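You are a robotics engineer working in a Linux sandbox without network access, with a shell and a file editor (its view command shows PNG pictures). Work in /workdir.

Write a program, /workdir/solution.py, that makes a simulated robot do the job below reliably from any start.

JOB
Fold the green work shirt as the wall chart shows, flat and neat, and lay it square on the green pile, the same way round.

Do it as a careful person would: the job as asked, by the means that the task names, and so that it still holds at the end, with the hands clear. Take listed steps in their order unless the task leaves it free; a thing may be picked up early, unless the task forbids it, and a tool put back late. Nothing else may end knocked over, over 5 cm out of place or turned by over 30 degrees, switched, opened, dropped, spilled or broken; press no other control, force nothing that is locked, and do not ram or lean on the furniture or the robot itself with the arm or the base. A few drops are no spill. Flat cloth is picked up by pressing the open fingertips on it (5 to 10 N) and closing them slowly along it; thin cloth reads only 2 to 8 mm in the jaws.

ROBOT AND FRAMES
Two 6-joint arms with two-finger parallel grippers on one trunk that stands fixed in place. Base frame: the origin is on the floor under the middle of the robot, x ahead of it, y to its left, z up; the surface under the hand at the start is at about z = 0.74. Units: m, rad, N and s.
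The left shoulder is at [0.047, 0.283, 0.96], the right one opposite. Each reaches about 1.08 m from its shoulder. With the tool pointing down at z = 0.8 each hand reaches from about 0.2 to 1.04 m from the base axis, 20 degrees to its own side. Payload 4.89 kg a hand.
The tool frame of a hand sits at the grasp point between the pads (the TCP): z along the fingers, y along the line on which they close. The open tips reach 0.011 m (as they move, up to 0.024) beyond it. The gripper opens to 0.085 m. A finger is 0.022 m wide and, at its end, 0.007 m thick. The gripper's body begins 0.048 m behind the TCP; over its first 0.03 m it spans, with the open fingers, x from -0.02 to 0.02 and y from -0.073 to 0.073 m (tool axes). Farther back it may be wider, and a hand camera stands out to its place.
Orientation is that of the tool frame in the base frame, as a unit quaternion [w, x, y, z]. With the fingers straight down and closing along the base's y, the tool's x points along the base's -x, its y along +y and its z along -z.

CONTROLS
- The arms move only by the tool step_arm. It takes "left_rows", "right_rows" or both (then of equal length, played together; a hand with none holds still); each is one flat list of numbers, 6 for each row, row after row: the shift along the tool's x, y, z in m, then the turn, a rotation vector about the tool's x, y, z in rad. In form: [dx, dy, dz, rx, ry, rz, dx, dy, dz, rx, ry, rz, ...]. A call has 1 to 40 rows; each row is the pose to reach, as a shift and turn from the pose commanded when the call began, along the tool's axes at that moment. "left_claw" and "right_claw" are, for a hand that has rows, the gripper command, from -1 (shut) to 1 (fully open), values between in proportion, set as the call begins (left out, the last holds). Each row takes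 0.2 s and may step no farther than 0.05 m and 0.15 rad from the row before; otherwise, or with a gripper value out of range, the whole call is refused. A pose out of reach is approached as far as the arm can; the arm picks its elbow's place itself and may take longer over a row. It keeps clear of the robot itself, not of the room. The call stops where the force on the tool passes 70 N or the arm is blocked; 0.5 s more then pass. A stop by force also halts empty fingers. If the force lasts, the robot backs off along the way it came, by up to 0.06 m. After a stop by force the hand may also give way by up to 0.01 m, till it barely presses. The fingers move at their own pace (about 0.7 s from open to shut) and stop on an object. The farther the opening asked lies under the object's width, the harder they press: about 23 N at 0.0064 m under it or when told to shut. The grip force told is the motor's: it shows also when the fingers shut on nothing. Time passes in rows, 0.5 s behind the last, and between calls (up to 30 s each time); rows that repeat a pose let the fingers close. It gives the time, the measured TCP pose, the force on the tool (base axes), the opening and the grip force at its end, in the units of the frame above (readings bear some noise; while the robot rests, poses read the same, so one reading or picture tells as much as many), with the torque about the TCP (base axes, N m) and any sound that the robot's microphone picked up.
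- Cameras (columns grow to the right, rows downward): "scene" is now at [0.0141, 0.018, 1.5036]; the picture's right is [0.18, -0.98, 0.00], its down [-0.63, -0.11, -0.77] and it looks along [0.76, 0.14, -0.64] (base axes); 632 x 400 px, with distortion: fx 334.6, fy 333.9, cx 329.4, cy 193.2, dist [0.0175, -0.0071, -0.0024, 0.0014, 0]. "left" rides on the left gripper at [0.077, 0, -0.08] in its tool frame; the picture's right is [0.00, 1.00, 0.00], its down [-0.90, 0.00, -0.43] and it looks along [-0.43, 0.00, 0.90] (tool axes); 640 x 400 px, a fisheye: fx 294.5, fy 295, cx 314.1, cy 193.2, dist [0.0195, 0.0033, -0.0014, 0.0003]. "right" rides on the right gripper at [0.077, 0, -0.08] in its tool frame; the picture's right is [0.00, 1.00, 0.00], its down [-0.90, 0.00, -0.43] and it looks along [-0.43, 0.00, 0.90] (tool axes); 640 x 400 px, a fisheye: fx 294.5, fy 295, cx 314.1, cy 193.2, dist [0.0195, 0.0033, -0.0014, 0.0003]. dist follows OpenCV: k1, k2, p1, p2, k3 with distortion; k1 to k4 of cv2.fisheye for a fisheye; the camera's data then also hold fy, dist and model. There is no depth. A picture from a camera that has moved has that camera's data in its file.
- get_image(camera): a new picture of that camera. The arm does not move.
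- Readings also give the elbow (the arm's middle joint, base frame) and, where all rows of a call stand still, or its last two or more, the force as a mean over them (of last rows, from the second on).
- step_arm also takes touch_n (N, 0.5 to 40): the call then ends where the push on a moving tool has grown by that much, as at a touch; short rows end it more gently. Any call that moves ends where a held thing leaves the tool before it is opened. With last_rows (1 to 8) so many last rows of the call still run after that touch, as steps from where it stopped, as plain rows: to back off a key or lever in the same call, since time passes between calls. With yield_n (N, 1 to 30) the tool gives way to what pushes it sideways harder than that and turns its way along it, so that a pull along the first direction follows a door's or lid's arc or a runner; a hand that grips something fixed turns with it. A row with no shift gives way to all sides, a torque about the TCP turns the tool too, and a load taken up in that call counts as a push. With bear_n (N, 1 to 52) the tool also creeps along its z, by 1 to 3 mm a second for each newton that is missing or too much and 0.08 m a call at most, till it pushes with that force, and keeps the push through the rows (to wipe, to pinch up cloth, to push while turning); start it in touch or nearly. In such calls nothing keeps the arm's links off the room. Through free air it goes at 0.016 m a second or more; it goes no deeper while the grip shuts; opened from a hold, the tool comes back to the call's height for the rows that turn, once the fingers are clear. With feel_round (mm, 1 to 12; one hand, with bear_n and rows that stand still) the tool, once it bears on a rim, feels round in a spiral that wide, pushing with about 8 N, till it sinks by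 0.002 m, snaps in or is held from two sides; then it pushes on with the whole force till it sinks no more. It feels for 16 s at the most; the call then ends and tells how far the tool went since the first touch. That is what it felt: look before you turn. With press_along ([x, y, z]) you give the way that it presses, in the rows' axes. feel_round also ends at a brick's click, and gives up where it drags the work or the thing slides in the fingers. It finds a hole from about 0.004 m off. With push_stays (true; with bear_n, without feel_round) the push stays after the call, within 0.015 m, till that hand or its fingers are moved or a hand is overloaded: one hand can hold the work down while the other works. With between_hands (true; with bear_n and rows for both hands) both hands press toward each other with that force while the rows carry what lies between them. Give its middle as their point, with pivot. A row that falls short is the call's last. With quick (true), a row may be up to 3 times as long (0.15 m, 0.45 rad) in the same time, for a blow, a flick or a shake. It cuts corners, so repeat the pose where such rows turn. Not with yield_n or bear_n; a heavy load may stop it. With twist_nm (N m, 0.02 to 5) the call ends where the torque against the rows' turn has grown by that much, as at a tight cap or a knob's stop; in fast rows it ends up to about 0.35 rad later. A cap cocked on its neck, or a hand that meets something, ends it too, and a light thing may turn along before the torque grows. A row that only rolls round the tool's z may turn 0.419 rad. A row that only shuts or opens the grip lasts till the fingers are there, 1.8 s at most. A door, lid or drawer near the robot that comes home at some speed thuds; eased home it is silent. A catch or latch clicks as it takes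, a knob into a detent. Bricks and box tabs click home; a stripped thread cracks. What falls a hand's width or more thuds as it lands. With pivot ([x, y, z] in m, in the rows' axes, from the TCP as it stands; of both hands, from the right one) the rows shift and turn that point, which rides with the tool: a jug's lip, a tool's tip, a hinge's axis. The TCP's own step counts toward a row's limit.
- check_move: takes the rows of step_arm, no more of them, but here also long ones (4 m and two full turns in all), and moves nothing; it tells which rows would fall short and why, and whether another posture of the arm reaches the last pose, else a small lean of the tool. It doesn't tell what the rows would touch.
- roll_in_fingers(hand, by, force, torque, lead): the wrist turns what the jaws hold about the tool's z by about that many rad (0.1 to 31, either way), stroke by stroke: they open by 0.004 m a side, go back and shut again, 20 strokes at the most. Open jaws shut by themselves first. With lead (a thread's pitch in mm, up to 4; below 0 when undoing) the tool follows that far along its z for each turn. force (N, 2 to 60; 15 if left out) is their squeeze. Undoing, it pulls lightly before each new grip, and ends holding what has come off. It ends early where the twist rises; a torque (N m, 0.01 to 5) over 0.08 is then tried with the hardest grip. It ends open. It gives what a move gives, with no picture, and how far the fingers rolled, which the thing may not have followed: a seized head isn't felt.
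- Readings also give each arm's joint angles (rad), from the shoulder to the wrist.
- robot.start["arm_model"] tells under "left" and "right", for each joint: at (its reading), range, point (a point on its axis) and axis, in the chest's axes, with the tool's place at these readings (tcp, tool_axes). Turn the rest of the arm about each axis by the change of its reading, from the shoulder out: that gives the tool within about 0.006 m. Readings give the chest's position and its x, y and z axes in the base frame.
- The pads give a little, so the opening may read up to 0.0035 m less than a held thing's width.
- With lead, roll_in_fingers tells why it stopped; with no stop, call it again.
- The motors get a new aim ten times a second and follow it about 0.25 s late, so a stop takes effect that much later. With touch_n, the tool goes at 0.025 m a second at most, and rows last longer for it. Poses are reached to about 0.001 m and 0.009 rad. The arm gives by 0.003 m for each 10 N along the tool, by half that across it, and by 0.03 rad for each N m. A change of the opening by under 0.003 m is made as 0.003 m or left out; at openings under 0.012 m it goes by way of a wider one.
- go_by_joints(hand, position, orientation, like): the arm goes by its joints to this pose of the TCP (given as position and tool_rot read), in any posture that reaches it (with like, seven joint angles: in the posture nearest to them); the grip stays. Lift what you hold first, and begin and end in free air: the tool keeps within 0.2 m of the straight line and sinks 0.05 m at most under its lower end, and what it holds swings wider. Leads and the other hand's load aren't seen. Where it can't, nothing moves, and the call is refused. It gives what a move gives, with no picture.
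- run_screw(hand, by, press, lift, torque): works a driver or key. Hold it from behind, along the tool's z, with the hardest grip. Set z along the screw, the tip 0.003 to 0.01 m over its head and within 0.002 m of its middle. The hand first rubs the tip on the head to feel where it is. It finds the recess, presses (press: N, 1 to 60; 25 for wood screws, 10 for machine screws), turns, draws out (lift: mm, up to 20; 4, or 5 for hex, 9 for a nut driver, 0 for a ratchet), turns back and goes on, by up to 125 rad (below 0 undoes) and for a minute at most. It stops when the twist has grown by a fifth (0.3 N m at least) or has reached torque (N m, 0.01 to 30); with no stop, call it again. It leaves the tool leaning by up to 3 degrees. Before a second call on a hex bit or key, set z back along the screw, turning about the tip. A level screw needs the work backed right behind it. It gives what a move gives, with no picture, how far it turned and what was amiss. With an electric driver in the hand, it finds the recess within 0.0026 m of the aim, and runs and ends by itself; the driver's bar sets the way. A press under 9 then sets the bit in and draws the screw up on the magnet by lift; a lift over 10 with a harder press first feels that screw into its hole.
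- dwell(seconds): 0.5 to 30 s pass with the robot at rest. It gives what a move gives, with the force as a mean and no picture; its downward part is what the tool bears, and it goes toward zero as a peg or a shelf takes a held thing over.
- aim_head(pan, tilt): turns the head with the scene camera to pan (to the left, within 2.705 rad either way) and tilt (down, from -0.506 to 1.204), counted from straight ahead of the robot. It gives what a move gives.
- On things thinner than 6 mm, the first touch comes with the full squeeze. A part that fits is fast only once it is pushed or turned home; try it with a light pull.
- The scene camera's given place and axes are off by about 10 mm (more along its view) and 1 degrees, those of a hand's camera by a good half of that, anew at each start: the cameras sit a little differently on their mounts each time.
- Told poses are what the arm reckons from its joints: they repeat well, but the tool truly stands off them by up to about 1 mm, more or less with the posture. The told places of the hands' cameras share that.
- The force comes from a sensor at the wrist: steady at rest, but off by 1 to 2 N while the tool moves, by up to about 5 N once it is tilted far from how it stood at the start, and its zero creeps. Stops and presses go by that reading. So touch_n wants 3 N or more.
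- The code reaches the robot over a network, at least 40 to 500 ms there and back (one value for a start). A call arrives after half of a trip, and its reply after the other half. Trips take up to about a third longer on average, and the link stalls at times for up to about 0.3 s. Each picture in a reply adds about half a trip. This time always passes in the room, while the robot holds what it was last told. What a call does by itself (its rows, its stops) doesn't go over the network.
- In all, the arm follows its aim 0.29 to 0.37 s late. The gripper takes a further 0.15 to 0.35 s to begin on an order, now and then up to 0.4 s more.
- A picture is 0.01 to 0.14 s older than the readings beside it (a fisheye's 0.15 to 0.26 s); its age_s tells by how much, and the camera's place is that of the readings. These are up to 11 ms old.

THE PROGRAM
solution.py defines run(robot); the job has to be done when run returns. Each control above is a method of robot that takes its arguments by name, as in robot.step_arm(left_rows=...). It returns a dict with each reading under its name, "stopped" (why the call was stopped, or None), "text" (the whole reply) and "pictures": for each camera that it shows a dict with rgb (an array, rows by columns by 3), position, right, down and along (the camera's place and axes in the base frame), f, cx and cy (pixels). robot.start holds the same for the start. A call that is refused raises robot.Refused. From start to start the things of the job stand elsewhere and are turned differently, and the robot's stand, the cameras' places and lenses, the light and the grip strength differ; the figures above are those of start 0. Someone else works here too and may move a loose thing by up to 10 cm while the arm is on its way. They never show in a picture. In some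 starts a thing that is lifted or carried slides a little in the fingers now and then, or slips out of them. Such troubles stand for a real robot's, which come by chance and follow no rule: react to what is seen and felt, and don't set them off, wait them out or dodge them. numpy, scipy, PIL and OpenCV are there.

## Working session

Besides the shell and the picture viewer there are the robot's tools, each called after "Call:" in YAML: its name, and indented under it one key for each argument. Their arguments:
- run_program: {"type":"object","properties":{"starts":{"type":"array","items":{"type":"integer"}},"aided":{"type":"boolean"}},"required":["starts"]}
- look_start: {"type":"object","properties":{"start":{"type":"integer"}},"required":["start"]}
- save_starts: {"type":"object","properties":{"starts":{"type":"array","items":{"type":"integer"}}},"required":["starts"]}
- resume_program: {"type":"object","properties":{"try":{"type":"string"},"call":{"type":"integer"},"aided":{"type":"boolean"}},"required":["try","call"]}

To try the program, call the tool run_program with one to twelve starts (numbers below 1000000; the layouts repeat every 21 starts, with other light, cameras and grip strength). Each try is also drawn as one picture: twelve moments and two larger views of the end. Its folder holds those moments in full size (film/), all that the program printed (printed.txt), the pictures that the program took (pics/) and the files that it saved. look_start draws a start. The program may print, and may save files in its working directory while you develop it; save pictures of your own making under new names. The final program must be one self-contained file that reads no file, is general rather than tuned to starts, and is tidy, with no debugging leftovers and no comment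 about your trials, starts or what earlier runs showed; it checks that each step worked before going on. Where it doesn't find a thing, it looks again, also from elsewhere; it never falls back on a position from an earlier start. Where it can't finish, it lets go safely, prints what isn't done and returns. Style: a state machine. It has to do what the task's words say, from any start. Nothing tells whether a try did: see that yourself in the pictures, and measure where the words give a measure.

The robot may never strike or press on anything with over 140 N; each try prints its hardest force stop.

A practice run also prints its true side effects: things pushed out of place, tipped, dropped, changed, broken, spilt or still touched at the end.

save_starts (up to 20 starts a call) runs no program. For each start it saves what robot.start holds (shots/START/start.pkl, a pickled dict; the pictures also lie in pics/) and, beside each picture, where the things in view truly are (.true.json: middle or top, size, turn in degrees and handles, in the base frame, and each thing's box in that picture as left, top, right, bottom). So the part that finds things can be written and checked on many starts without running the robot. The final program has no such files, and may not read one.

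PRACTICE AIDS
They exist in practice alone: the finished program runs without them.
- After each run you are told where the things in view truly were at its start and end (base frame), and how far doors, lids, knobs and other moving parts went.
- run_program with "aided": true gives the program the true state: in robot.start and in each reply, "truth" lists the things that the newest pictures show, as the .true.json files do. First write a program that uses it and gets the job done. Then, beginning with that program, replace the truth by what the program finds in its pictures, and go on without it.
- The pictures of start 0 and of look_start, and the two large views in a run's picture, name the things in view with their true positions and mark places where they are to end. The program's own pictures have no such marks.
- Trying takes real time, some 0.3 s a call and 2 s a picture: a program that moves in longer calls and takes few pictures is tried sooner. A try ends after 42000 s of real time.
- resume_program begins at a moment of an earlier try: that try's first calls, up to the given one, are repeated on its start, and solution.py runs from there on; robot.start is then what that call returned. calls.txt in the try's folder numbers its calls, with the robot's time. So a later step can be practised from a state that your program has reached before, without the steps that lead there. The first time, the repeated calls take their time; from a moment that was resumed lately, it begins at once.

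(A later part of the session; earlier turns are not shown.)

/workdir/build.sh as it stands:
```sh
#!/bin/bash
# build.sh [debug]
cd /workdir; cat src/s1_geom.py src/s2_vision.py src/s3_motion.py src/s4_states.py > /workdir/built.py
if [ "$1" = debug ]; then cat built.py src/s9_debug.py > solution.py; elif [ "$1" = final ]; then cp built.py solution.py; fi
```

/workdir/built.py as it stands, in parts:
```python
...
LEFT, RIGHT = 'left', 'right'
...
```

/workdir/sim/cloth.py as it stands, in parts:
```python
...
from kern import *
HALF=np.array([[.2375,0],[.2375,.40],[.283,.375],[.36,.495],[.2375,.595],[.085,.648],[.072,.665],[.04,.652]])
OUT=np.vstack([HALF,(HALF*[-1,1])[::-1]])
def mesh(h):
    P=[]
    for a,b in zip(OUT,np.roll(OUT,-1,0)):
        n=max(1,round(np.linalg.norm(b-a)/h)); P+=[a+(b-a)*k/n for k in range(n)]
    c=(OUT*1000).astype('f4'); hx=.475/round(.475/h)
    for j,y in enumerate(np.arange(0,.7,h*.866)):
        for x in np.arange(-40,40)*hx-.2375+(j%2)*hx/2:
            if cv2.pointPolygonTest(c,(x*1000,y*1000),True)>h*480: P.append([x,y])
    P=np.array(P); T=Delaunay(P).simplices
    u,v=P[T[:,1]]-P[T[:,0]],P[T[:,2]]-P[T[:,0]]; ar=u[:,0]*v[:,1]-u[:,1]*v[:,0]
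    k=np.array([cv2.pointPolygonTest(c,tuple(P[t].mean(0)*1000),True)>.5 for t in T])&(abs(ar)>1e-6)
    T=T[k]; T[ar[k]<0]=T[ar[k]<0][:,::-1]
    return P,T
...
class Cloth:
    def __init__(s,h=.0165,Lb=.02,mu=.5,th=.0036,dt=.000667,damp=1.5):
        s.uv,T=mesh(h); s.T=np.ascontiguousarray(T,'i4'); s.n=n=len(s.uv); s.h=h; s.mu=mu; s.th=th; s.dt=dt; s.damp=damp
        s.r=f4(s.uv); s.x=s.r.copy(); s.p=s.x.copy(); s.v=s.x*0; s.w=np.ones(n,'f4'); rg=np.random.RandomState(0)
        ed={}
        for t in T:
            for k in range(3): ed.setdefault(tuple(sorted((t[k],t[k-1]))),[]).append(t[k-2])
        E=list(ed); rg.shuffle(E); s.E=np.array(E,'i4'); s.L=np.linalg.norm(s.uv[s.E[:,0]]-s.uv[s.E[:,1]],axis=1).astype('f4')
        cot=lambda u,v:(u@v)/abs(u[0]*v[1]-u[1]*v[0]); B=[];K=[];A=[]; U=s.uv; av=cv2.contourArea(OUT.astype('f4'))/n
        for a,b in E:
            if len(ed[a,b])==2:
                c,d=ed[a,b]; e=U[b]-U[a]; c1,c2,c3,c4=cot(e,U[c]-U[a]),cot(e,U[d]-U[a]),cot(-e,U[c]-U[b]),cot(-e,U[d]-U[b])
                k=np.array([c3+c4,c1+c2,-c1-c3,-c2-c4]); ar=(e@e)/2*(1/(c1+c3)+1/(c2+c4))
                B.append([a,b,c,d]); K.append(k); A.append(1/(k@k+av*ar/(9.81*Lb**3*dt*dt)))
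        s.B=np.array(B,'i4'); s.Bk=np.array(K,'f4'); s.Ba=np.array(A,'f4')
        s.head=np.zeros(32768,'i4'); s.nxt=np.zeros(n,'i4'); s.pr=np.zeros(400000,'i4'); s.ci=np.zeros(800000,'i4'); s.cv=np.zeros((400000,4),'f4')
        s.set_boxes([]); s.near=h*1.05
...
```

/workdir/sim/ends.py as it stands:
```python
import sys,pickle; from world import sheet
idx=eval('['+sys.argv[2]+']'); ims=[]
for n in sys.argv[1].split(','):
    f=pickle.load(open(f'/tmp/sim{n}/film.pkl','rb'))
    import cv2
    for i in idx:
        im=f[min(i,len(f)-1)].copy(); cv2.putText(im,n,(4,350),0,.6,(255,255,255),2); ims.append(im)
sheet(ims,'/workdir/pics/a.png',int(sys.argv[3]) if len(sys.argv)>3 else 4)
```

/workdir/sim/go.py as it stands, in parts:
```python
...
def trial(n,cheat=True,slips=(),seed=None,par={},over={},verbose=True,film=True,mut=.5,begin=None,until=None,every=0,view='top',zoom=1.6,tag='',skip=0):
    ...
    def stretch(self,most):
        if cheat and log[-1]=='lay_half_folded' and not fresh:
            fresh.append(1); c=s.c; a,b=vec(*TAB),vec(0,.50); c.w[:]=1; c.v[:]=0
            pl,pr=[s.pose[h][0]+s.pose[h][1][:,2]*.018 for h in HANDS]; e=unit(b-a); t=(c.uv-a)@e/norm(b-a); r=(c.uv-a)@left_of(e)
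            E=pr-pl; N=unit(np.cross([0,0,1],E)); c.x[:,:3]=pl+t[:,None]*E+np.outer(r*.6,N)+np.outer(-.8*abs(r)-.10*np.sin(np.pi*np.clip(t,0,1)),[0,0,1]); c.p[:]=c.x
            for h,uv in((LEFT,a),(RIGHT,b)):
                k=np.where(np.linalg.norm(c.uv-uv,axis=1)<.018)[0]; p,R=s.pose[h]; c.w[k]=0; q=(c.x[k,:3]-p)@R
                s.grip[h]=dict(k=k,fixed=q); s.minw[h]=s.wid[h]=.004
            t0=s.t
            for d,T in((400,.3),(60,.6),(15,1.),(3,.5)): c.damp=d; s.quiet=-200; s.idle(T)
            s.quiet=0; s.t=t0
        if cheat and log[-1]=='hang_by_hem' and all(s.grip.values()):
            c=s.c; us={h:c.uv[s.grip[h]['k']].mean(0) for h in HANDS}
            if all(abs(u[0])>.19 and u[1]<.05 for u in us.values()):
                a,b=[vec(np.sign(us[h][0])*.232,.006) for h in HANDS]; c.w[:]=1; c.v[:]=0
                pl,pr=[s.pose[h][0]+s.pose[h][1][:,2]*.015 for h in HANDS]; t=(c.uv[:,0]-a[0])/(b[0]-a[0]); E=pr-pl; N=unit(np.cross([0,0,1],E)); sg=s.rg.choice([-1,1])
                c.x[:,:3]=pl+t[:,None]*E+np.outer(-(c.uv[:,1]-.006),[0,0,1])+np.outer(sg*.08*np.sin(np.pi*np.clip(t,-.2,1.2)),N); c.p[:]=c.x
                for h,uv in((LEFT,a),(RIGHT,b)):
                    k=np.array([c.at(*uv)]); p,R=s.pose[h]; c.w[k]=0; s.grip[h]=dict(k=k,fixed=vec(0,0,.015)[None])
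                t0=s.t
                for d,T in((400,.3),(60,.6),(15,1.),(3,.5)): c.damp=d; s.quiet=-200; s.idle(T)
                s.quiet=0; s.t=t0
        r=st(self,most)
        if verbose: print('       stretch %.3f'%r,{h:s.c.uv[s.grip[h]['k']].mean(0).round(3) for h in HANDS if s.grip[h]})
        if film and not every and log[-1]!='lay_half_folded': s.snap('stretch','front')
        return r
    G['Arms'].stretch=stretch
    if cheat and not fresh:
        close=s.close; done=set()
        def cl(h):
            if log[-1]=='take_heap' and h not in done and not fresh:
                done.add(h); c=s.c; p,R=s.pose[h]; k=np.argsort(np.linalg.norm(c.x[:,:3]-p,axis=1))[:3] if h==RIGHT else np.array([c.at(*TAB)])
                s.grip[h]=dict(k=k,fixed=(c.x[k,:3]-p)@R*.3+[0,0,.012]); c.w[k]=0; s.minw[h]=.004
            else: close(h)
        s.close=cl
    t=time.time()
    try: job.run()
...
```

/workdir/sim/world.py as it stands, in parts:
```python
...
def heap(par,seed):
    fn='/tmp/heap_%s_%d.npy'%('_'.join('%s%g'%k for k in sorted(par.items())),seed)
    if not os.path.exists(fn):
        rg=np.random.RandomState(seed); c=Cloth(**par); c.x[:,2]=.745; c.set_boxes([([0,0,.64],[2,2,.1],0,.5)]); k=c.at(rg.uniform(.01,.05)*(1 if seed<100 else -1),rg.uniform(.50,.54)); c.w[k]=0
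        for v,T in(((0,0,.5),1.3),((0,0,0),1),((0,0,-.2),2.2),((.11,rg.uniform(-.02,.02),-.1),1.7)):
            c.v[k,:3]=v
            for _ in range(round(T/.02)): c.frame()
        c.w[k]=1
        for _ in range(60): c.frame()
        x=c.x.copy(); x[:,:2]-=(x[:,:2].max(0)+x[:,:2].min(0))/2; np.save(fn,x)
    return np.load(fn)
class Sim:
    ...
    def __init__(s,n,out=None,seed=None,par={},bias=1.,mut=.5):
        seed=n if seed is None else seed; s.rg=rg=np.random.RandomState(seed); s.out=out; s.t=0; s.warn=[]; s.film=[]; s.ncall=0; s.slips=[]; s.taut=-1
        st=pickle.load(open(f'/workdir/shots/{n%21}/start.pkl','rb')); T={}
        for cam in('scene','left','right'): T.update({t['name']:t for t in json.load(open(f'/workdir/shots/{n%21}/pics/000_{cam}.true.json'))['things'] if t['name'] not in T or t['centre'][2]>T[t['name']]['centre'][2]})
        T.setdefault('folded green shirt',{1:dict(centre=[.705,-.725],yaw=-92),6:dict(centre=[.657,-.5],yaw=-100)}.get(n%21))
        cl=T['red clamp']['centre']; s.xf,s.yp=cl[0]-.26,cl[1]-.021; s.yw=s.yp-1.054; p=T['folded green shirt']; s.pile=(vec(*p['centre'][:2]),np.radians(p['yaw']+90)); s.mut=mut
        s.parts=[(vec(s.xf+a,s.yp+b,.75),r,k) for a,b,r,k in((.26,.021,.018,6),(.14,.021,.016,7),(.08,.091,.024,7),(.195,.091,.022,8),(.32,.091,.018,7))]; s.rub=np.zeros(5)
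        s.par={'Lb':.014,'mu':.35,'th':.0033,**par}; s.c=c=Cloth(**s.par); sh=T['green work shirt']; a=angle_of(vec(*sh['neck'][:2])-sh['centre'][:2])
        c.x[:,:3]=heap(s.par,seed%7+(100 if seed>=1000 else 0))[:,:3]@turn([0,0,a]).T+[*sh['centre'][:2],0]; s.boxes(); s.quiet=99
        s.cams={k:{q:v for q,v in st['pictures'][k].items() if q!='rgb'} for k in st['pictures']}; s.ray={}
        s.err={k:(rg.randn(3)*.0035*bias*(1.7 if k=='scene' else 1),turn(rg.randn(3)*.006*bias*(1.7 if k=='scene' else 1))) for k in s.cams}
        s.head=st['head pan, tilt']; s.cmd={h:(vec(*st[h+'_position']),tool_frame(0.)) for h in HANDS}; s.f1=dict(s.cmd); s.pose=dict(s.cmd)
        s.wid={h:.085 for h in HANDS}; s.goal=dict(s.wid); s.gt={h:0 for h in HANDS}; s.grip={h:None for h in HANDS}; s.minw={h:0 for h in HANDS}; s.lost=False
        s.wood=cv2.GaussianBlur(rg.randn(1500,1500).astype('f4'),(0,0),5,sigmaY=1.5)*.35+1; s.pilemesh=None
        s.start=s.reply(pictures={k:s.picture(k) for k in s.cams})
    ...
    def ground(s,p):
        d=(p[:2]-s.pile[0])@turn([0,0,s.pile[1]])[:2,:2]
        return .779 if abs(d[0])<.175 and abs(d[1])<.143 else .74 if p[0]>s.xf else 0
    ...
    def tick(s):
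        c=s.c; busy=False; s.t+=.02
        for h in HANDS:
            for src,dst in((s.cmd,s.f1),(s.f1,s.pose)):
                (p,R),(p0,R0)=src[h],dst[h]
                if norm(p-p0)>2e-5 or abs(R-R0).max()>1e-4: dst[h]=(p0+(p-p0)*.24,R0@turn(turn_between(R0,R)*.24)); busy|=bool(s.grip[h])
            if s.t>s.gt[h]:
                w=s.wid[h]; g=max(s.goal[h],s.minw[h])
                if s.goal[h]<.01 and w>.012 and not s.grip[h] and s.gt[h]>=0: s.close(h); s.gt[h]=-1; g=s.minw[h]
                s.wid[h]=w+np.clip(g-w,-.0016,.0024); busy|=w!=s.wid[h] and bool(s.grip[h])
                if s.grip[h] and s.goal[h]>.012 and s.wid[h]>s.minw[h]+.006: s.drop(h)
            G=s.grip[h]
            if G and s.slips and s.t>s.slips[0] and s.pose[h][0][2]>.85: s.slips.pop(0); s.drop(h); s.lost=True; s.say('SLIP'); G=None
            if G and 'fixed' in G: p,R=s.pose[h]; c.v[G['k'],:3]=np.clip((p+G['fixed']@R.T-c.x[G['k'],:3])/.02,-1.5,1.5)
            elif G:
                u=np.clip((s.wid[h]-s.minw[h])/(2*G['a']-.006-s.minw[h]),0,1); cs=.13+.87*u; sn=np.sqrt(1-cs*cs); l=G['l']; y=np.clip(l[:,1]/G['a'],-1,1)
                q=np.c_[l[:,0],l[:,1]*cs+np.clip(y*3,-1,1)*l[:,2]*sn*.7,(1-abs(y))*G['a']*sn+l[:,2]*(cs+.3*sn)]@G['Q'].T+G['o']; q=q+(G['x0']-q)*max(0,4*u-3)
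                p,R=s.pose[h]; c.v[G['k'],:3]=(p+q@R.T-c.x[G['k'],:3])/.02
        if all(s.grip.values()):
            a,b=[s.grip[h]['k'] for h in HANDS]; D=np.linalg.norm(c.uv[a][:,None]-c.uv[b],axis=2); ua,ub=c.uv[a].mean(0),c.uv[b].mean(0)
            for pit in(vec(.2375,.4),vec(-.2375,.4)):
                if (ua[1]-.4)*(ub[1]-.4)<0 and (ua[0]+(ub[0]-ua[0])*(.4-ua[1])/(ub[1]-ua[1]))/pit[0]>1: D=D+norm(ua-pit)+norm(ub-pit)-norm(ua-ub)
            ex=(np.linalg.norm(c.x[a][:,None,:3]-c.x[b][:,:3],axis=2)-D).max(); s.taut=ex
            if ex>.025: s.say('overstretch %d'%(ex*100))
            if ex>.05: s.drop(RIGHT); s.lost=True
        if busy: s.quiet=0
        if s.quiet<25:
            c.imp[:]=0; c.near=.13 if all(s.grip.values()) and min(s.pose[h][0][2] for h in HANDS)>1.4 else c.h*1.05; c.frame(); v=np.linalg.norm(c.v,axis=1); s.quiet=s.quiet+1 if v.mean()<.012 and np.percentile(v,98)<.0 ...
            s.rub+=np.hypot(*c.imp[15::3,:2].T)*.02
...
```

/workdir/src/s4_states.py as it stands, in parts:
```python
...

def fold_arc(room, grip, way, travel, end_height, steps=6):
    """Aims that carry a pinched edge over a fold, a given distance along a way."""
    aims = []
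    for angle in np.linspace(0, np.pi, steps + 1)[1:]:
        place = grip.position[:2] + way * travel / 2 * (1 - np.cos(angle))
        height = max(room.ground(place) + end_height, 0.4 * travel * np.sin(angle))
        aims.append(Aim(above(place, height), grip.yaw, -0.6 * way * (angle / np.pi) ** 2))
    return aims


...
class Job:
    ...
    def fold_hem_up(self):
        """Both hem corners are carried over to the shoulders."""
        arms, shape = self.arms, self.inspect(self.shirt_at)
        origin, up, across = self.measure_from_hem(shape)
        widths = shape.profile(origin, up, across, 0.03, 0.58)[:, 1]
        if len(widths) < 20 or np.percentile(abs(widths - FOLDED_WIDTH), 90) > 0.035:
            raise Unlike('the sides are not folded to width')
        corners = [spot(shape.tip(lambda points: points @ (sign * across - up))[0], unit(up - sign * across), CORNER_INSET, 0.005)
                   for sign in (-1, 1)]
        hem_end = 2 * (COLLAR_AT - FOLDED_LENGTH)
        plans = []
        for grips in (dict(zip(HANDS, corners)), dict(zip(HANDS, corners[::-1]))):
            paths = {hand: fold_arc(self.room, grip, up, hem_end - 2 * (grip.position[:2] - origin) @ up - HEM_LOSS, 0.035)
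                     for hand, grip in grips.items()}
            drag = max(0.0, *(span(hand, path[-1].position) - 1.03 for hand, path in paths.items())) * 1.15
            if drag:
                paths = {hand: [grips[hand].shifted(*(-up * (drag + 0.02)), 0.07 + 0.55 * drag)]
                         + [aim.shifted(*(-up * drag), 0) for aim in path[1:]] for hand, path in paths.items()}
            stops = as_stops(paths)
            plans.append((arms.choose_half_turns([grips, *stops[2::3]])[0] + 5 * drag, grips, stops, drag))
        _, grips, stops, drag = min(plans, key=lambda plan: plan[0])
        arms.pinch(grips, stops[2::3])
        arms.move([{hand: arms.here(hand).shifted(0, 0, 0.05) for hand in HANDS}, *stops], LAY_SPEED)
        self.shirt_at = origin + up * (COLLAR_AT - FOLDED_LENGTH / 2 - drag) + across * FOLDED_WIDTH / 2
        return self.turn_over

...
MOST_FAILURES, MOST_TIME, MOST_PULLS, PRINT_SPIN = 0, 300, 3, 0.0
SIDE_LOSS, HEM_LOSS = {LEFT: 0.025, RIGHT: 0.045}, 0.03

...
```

View /workdir/pics/a.png

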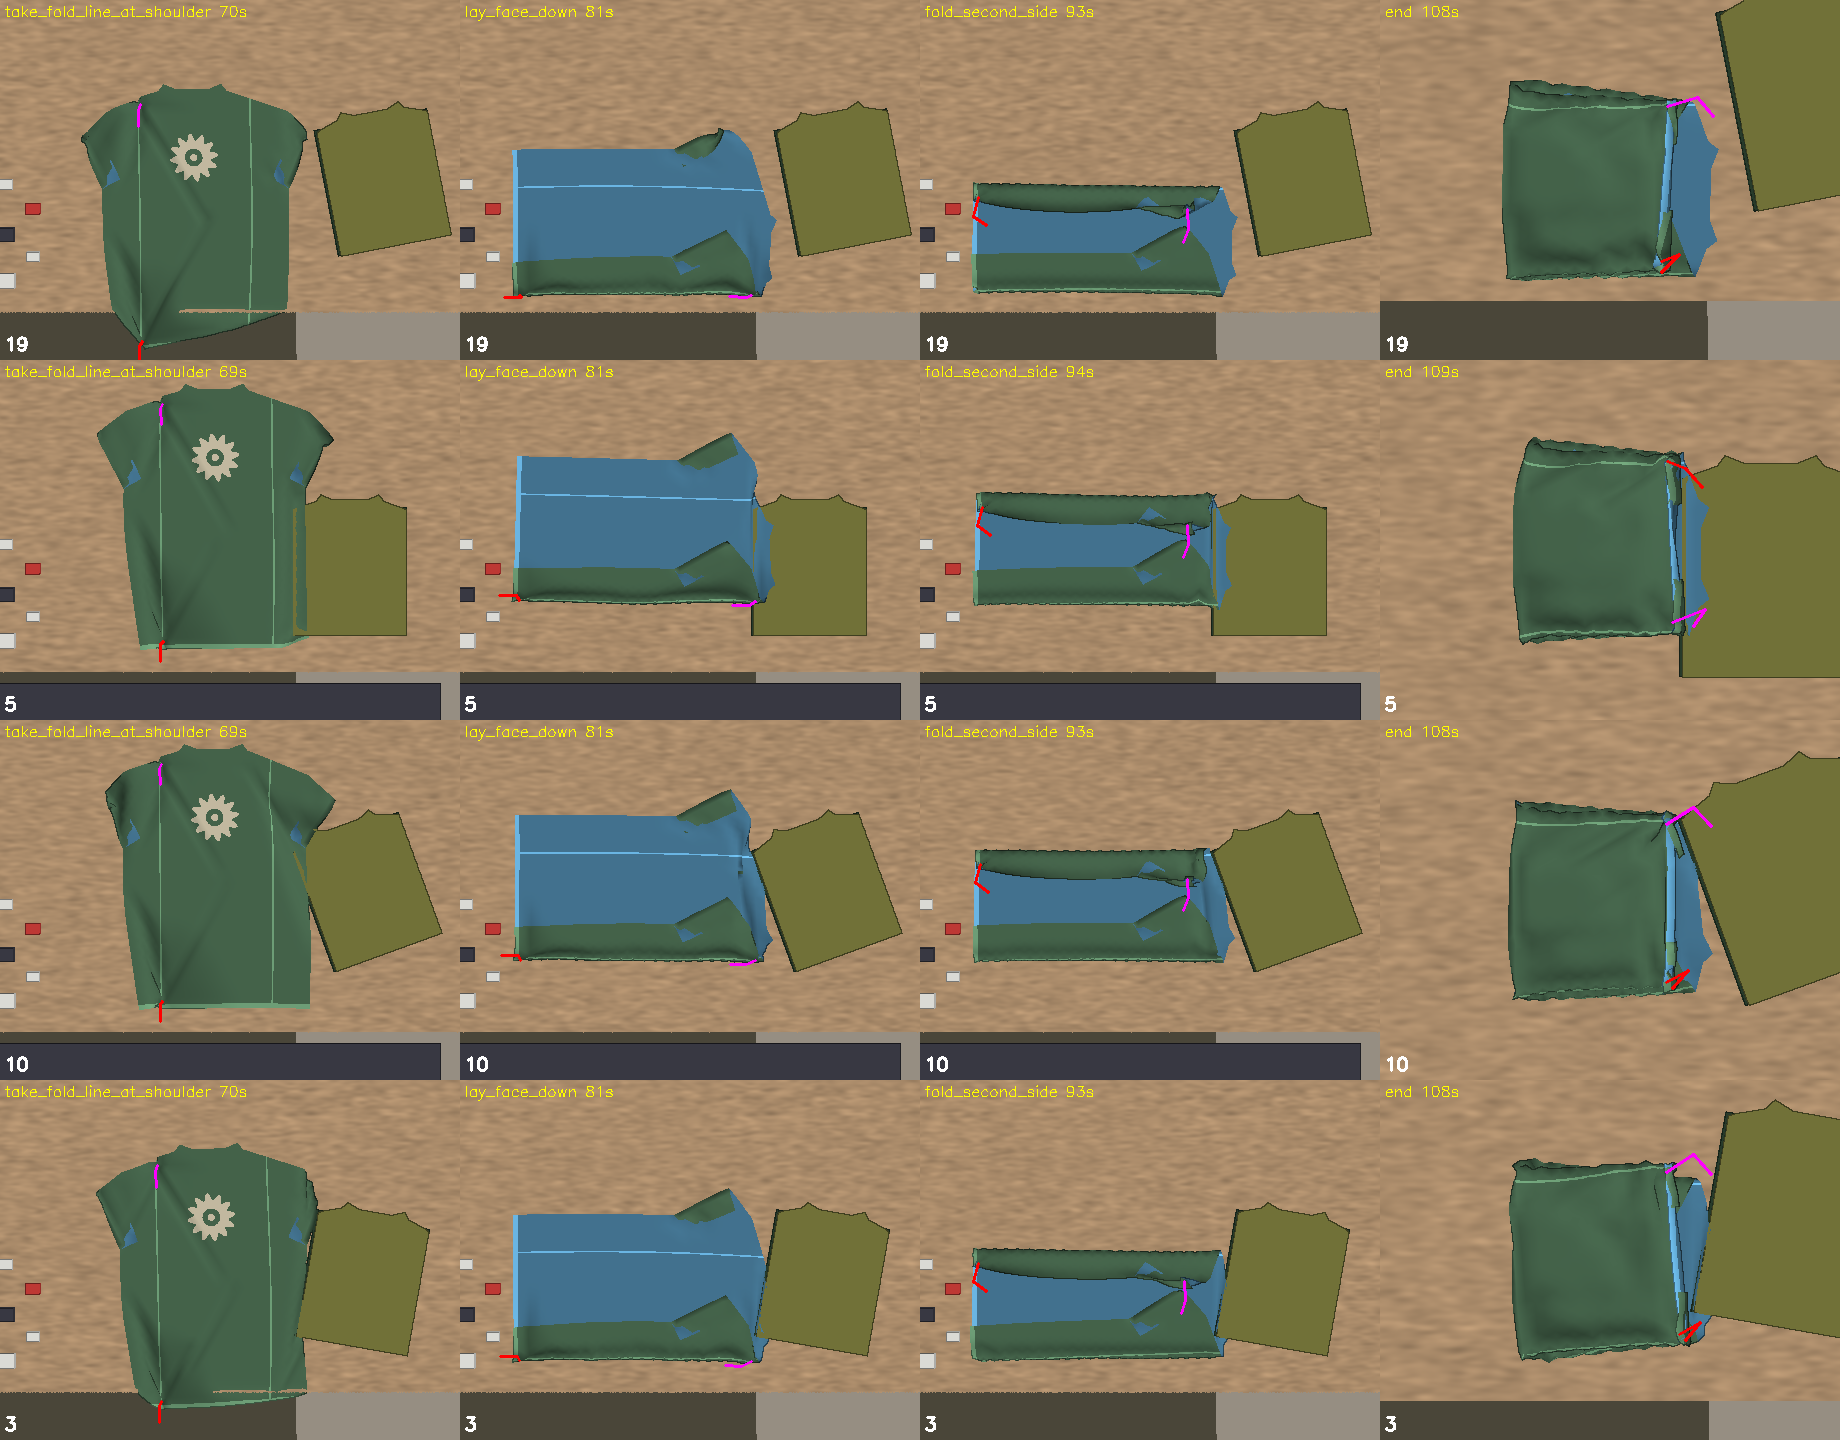

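```bash
cd /workdir && python - <<'E'
s=open('src/s4_states.py').read()
s=s.replace("def fold_arc(room, grip, way, travel, end_height, steps=6):","def fold_arc(room, grip, way, travel, end_height, top=1.0, steps=6):")
s=s.replace("height = max(room.ground(place) + end_height, 0.4 * travel * np.sin(angle))","height = max(room.ground(place) + end_height, min(0.4 * travel * np.sin(angle), top))")
s=s.replace("@ up - HEM_LOSS, 0.035)","@ up - HEM_LOSS, 0.035, HEM_TOP)")
s=s.replace("SIDE_LOSS, HEM_LOSS = {LEFT: 0.025, RIGHT: 0.045}, 0.03","SIDE_LOSS, HEM_LOSS, HEM_TOP = {LEFT: 0.025, RIGHT: 0.045}, 0.05, 0.1")
open('src/s4_states.py','w').write(s)
E
cd sim; for t in 0.07 0.1 0.14; do echo top $t; (python go.py 19,5 begin=fold_hem_up until=turn_over verbose=0 over="{'HEM_TOP':$t}" > /tmp/o1 & python go.py 10,3 begin=fold_hem_up until=turn_over verbose=0 over="{'HEM_TOP':$t}" > /tmp/o2; wait); cat /tmp/o1 /tmp/o2; done; python go.py 19 begin=fold_hem_up until=turn_over every=0.5 view=iso zoom=2 skip=9
```

```text
top 0.07
19 fold_hem_up -139..156(266) -156..188(288) -147..197(332) -131..180(301) -139..156(283) len 350 top 69 wall 3 ['overstretch 2 @93.3']
5 fold_hem_up -139..156(277) -172..188(309) -164..197(348) -147..180(309) -139..156(283) len 330 top 101 wall 3 []
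10 fold_hem_up -139..156(273) -156..172(277) -147..180(321) -131..164(294) -139..172(284) len 338 top 72 wall 3 []
3 fold_hem_up -139..156(280) -156..172(294) -147..180(323) -131..164(288) -123..156(260) len 335 top 69 wall 4 []
top 0.1
19 fold_hem_up -139..156(266) -139..172(280) -139..197(323) -131..180(296) -139..156(285) len 350 top 69 wall 3 ['overstretch 2 @93.3']
5 fold_hem_up -139..156(279) -156..172(301) -156..188(330) -147..164(296) -139..156(280) len 330 top 101 wall 3 []
10 fold_hem_up -139..156(275) -156..172(279) -147..188(319) -131..164(294) -139..156(282) len 339 top 69 wall 4 []
3 fold_hem_up -139..156(279) -156..172(298) -147..180(323) -131..164(287) -106..156(259) len 332 top 67 wall 3 []
top 0.14
19 fold_hem_up -139..156(265) -139..172(278) -147..188(321) -131..164(294) -139..156(272) len 350 top 69 wall 3 ['overstretch 2 @93.3']
5 fold_hem_up -139..156(279) -156..172(301) -156..188(330) -147..180(299) -139..156(282) len 330 top 101 wall 3 []
10 fold_hem_up -139..156(275) -156..172(289) -147..188(326) -147..180(296) -139..172(286) len 339 top 65 wall 3 []
3 fold_hem_up -139..156(278) -156..172(287) -147..180(312) -131..164(287) -123..156(261) len 332 top 66 wall 4 []
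  93.3 fold_hem_up -139..156(273) -123..156(269) -131..156(269) -131..147(268) -123..156(273) len 663 top 55
 106.9 turn_over -139..156(266) -139..172(280) -139..197(322) -131..180(295) -139..156(284) len 350 top 69
19 fold_hem_up -139..156(266) -139..172(280) -139..197(323) -131..180(296) -139..156(285) len 350 top 69 wall 4 ['overstretch 2 @93.3']
```

View /workdir/pics/s19.png

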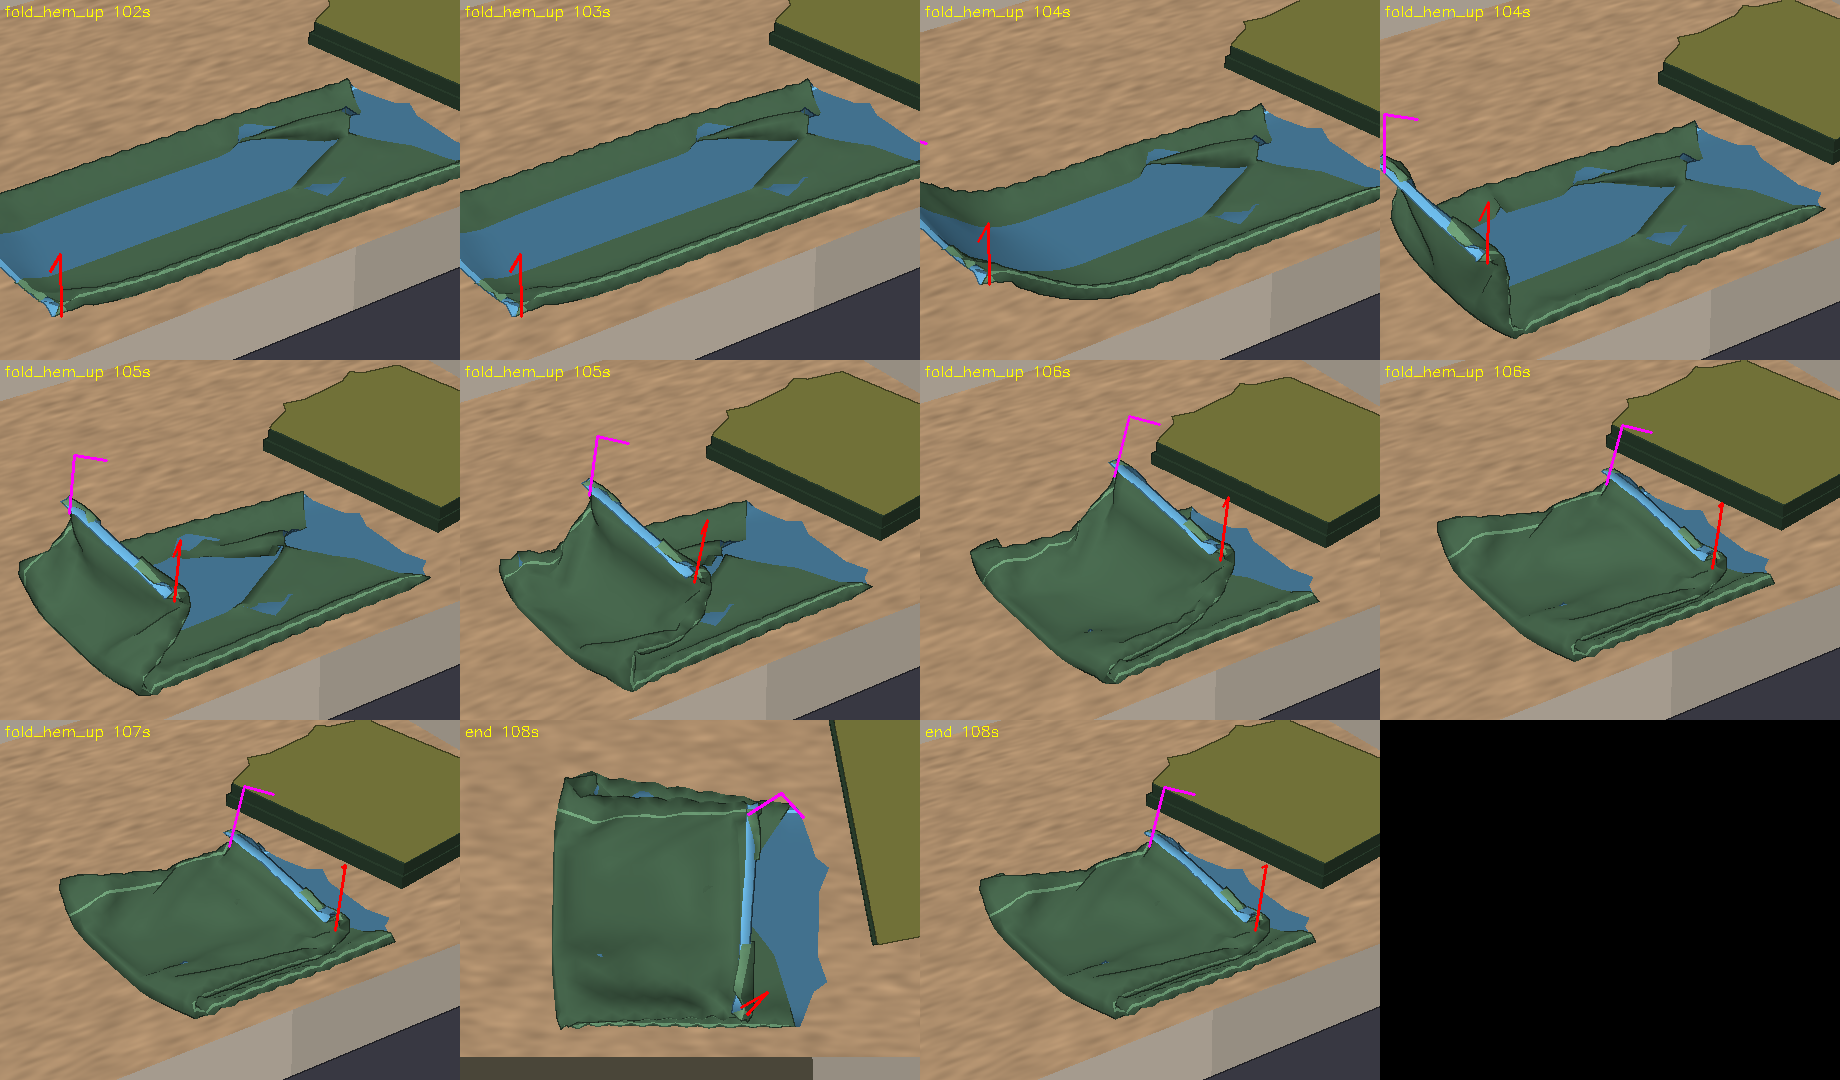

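```bash
cd /workdir && sed -i 's/0.045}, 0.05, 0.1$/0.045}, 0.06, 0.2/' src/s4_states.py && cd sim && (python go.py 19,5 par="{'Lb':.009}" > /tmp/o1 & python go.py 10,3 par="{'Lb':.009}" > /tmp/o2; wait); cat /tmp/o1 /tmp/o2 | grep -v 'survey\|take_heap\|half_f\|second_c\|0.525\|by_hem $\|stretch\|take_fold\|room'; python ends.py 19,5,10,3 9,10,11,-2,-1 5
```

```text
  69.7 lay_face_down 
  81.4 fold_second_side -139..238(362) -139..238(359) -131..238(361) -131..295(414) -123..238(357) len 668 top 50
  93.7 fold_hem_up -139..156(273) -123..156(265) -131..147(264) -131..147(260) -123..139(259) len 664 top 56
 107.7 turn_over -139..156(267) -156..172(280) -147..180(315) -131..147(276) -123..123(244) len 349 top 66
 126.2 square_up BAD up=1 size 311x342 fill 0.87 edges(n,f,r,l) [ 44. -87.  -4.  70.] yaw 3.8 collar 46 bump 54 t=126 rub 0.0
square_up: the right hand is empty
Not done: the shirt does not lie folded and square on the pile.
  69.4 lay_face_down 
  81.4 fold_second_side -123..238(359) -139..238(362) -131..238(362) -131..311(410) -139..238(345) len 628 top 88
  93.7 fold_hem_up -139..156(284) -139..156(277) -131..147(275) -131..147(275) -123..156(261) len 633 top 53
 107.7 turn_over -139..188(272) -156..172(299) -164..180(337) -147..164(305) -139..156(273) len 316 top 67
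turn_over: the packet is not of the right width
Not done: the shirt does not lie folded and square on the pile.
5 turn_over BAD up=0 size 311x342 fill 0.86 edges(n,f,r,l) [ -43.   25. -257.  286.] yaw -89.2 collar 152 bump 68 t=113 rub 0.0 wall 30 []
Not done: the shirt does not lie folded and square on the pile.
Not done: the shirt does not lie folded and square on the pile.
```

```bash
cd /workdir/sim && cat /tmp/o1 /tmp/o2 | grep  'wall\|: '|grep -v stretch
```

```text
square_up: the right hand is empty
Not done: the shirt does not lie folded and square on the pile.
turn_over: the packet is not of the right width
Not done: the shirt does not lie folded and square on the pile.
5 turn_over BAD up=0 size 311x342 fill 0.86 edges(n,f,r,l) [ -43.   25. -257.  286.] yaw -89.2 collar 152 bump 68 t=113 rub 0.0 wall 30 []
lay_half_folded: the right hand is empty
Not done: the shirt does not lie folded and square on the pile.
lay_half_folded: the right hand is empty
Not done: the shirt does not lie folded and square on the pile.
```

View /workdir/pics/a.png

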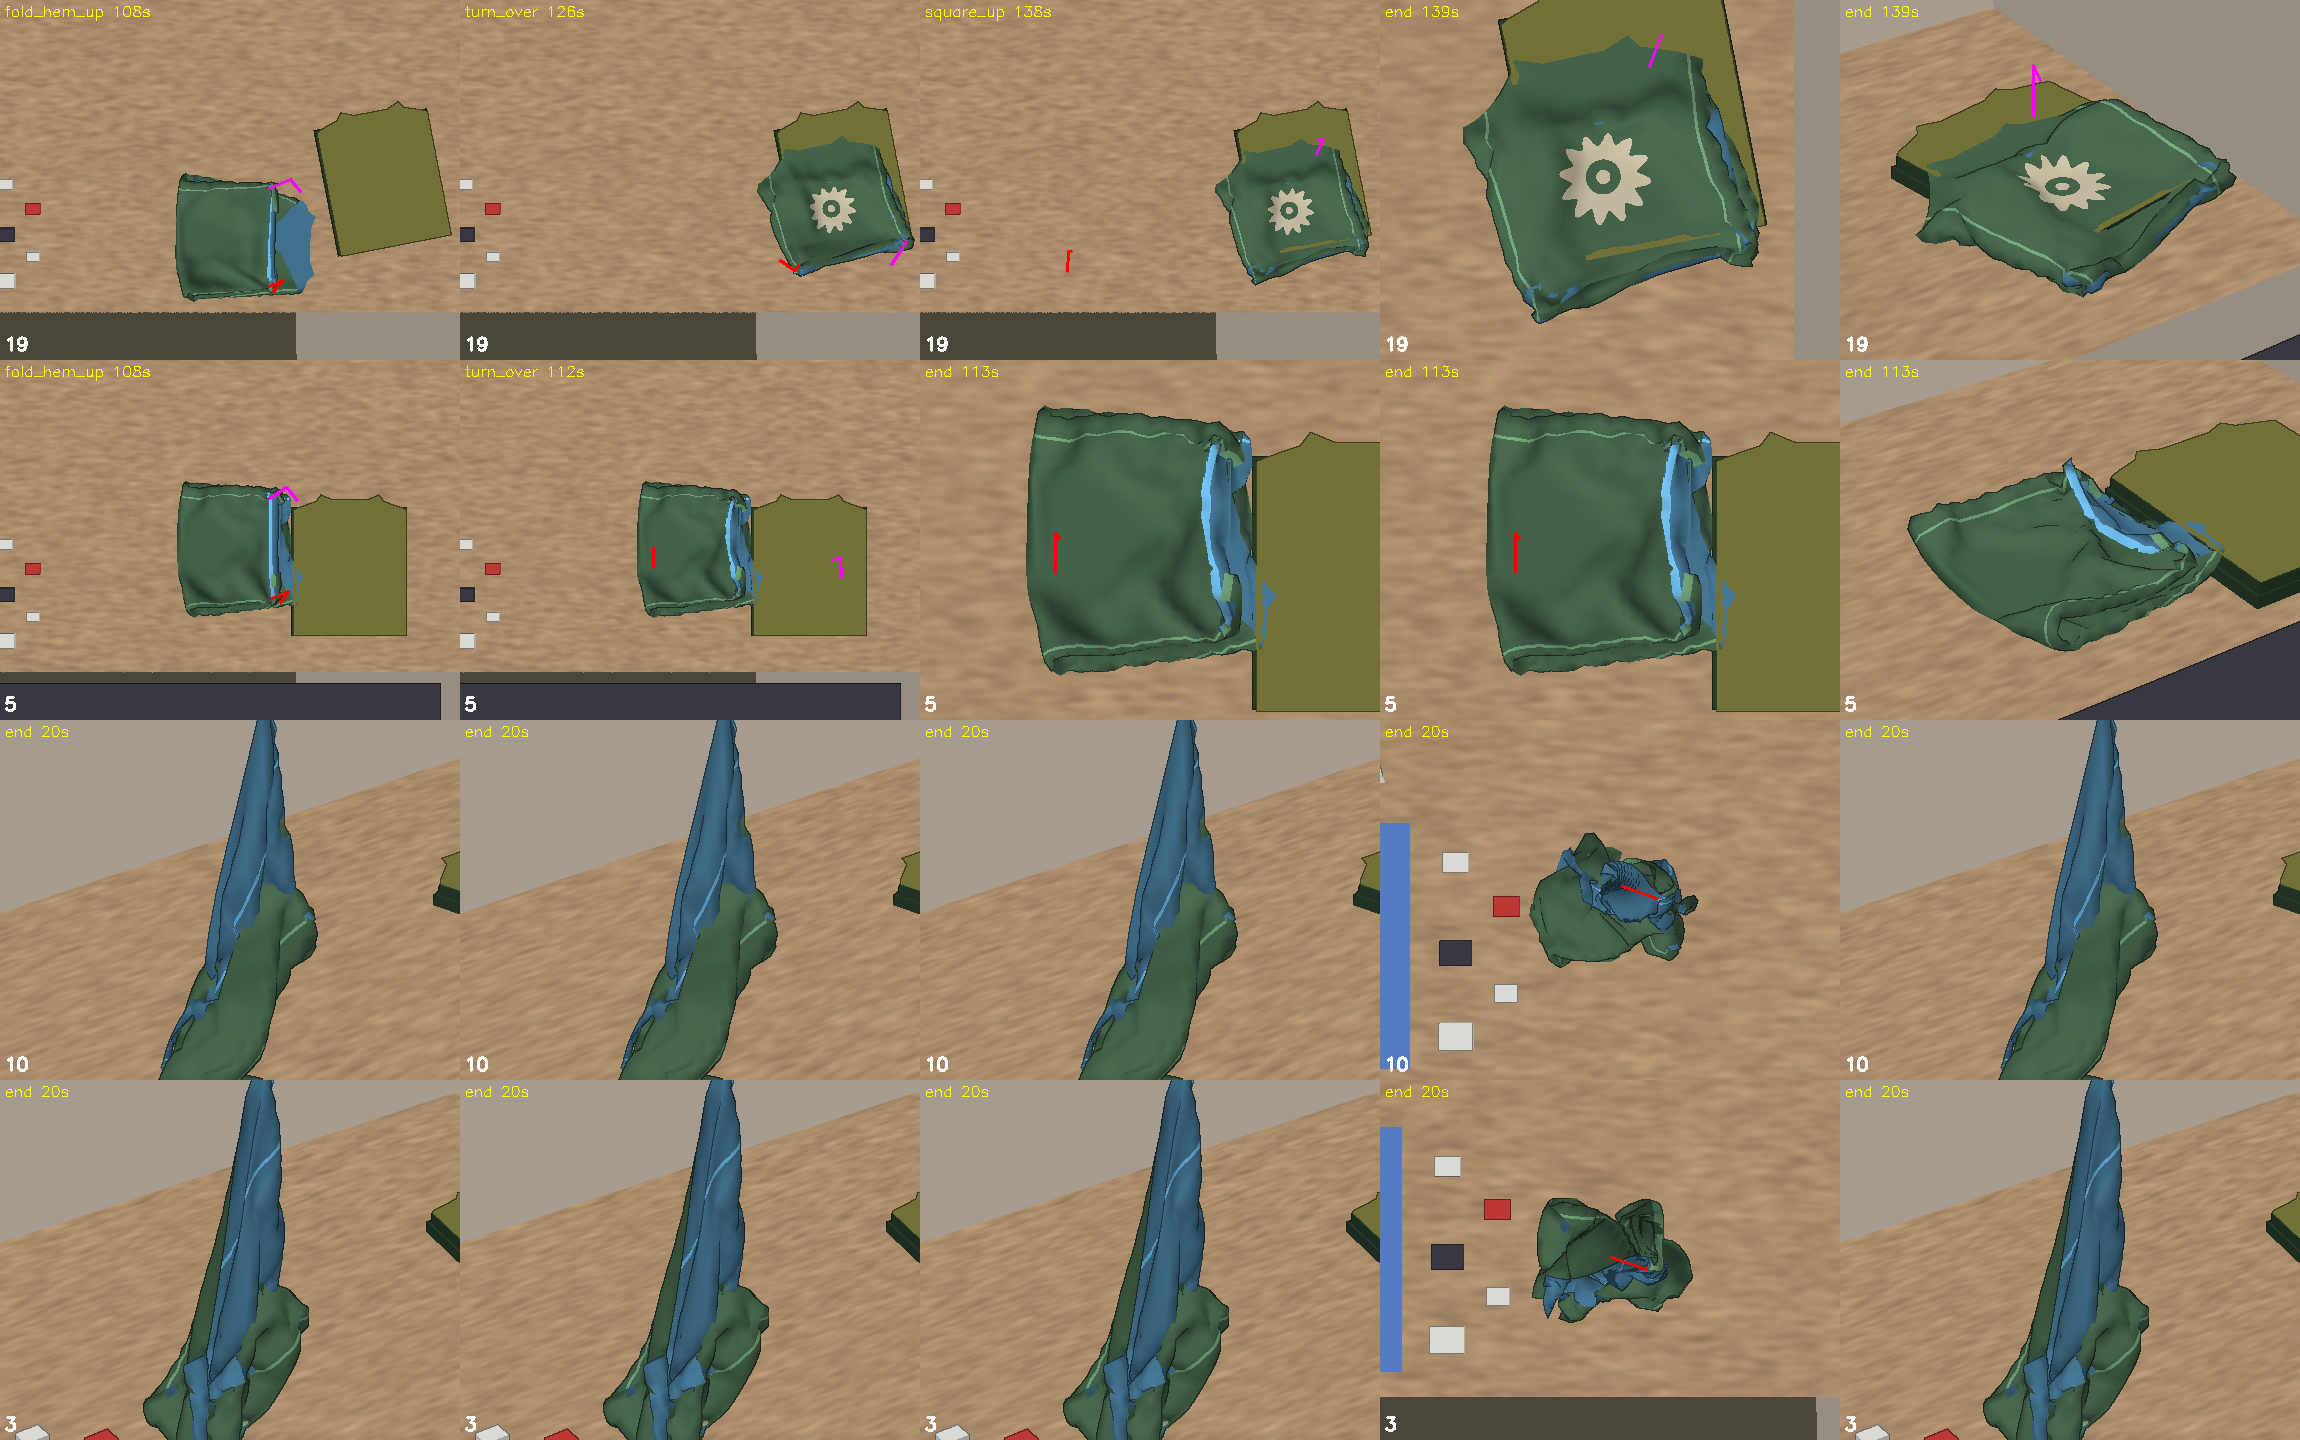

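```bash
cd /workdir/sim && python - <<'E'
s=open('cloth.py').read()
s=s.replace("""    for j,y in enumerate(np.arange(0,.7,h*.866)):
        for x in np.arange(-40,40)*hx-.2375+(j%2)*hx/2:
            if cv2.pointPolygonTest(c,(x*1000,y*1000),True)>h*480: P.append([x,y])
    P=np.array(P); T=Delaunay(P).simplices""","""    for j,y in enumerate(np.arange(0,.7,h)):
        for x in np.arange(-40,40)*hx-.2375:
            if cv2.pointPolygonTest(c,(x*1000,y*1000),True)>h*480: P.append([x,y])
    P=np.array(P); ij=np.round(P/h).astype(int); Q=P.copy(); Q[:,0]+=1e-3*h*np.where(ij[:,1]%2,1,-1)*0; Q[:,1]+=0
    from scipy.spatial import ConvexHull
    H=ConvexHull(np.c_[P,(P**2).sum(1)-1e-3*h*h*((ij.sum(1)%2)==0)],qhull_options='Qt'); T=H.simplices[H.equations[:,2]<-1e-6].copy()""")
s=s.replace("[.2375,.40],[.283","[.2375,.40375],[.283").replace("h=.0165,","h=.02375*2/3,")
open('cloth.py','w').write(s)
g=open('go.py').read()
g=g.replace("fresh.append(1); c=s.c;","fresh.append(1); s.cheating=False; c=s.c;").replace("        close=s.close; done=set()","        close=s.close; done=set(); s.cheating=True")
g=g.replace("s.grip[h]=dict(k=k,fixed=(c.x[k,:3]-p)@R*.3+[0,0,.012]); c.w[k]=0; s.minw[h]=.004","s.grip[h]=dict(k=k,fixed=(c.x[k,:3]-p)@R*.3+[0,0,.012]); c.w[k]=0; s.minw[h]=.004")
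open('go.py','w').write(g)
w=open('world.py').read()
w=w.replace("        if all(s.grip.values()):\n            a,b=","        if all(s.grip.values()) and not s.cheating:\n            a,b=").replace("s.taut=-1","s.taut=-1; s.cheating=False")
w=w.replace("'/tmp/heap_%s","'/tmp/heapq_%s")
open('world.py','w').write(w)
E
(python go.py 19,5 > /tmp/o1 & python go.py 10,3 par="{'h':.02375,'th':.004}" > /tmp/o2; wait); cat /tmp/o1 /tmp/o2 | grep -v 'survey\|take_heap\|half_f\|second_c\|0.525\|by_hem $\|  stretch\|take_fold\|room'; python ends.py 19,5,10,3 8,9,10,-2,-1 5
```

```text
Not done: the shirt does not lie folded and square on the pile.
Not done: the shirt does not lie folded and square on the pile.
Not done: the shirt does not lie folded and square on the pile.
Not done: the shirt does not lie folded and square on the pile.
```

```bash
cd /workdir/sim && cat /tmp/o1 /tmp/o2 | cut -c1-200
```

```text
   0.0 survey 
   7.8 take_heap 
  15.9 lay_half_folded 
       stretch 0.526 {'left': array([-0.222,  0.016]), 'right': array([-0.   ,  0.503])}
  26.7 take_second_corner 
  36.0 hang_by_hem 
       stretch 0.470 {'left': array([-0.238,  0.   ]), 'right': array([0.238, 0.   ])}
  50.0 take_fold_line_at_hem 
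  60.5 take_fold_line_at_shoulder 
take_fold_line_at_shoulder: the shoulder does not lie open
Not done: the shirt does not lie folded and square on the pile.
room [-0.    -0.01   0.02   0.002  0.172] pile [-0.009 -0.003] 0.008
19 take_fold_line_at_shoulder BAD up=1 size 578x611 fill 0.82 edges(n,f,r,l) [ 139.  116. -289.  589.] yaw -11.2 collar 420 bump 56 t=66 rub 0.0 wall 14 []
   0.0 survey 
   7.8 take_heap 
  15.9 lay_half_folded 
       stretch 0.525 {'left': array([-0.222,  0.016]), 'right': array([-0.   ,  0.503])}
  26.7 take_second_corner 
  36.0 hang_by_hem 
       stretch 0.467 {'left': array([-0.238,  0.   ]), 'right': array([0.238, 0.   ])}
  50.0 take_fold_line_at_hem 
  60.1 take_fold_line_at_shoulder 
take_fold_line_at_shoulder: the shoulder does not lie open
Not done: the shirt does not lie folded and square on the pile.
room [-0.    -0.01   0.02   0.003  0.178] pile [-0.011 -0.001] 0.0
5 take_fold_line_at_shoulder BAD up=0 size 545x623 fill 0.90 edges(n,f,r,l) [  39.  226. -203.  462.] yaw 0.2 collar 316 bump 58 t=66 rub 0.0 wall 12 []
   0.0 survey 
   7.8 take_heap 
  16.0 lay_half_folded 
       stretch 0.527 {'left': array([-0.226,  0.024]), 'right': array([0.   , 0.499])}
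  26.8 take_second_corner 
  36.0 hang_by_hem 
       stretch 0.467 {'left': array([-0.238,  0.   ]), 'right': array([0.238, 0.   ])}
  50.1 take_fold_line_at_hem 
  60.2 take_fold_line_at_shoulder 
take_fold_line_at_shoulder: the right hand is empty
Not done: the shirt does not lie folded and square on the pile.
room [-0.   -0.01  0.02  0.    0.18] pile [-0.013 -0.005] -0.009
10 take_fold_line_at_shoulder BAD up=0 size 582x662 fill 0.84 edges(n,f,r,l) [  48.  304. -145.  490.] yaw -18.9 collar 221 bump 59 t=71 rub 0.0 wall 8 []
   0.0 survey 
   7.8 take_heap 
  16.0 lay_half_folded 
       stretch 0.527 {'left': array([-0.226,  0.024]), 'right': array([0.   , 0.499])}
  26.8 take_second_corner 
  36.0 hang_by_hem 
       stretch 0.469 {'left': array([-0.238,  0.   ]), 'right': array([0.238, 0.   ])}
  50.1 take_fold_line_at_hem 
  60.5 take_fold_line_at_shoulder 
take_fold_line_at_shoulder: the right hand is empty
Not done: the shirt does not lie folded and square on the pile.
room [-0.    -0.01   0.02   0.002  0.177] pile [-0.007  0.001] -0.005
3 take_fold_line_at_shoulder BAD up=0 size 552x663 fill 0.86 edges(n,f,r,l) [ 236.   91. -220.  535.] yaw 10.5 collar 405 bump 60 t=71 rub 0.0 wall 7 []
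```

```bash
cd /workdir/sim && python ends.py 19,5,10,3 1,2,3,-2 4
```

```text
(no output)
```

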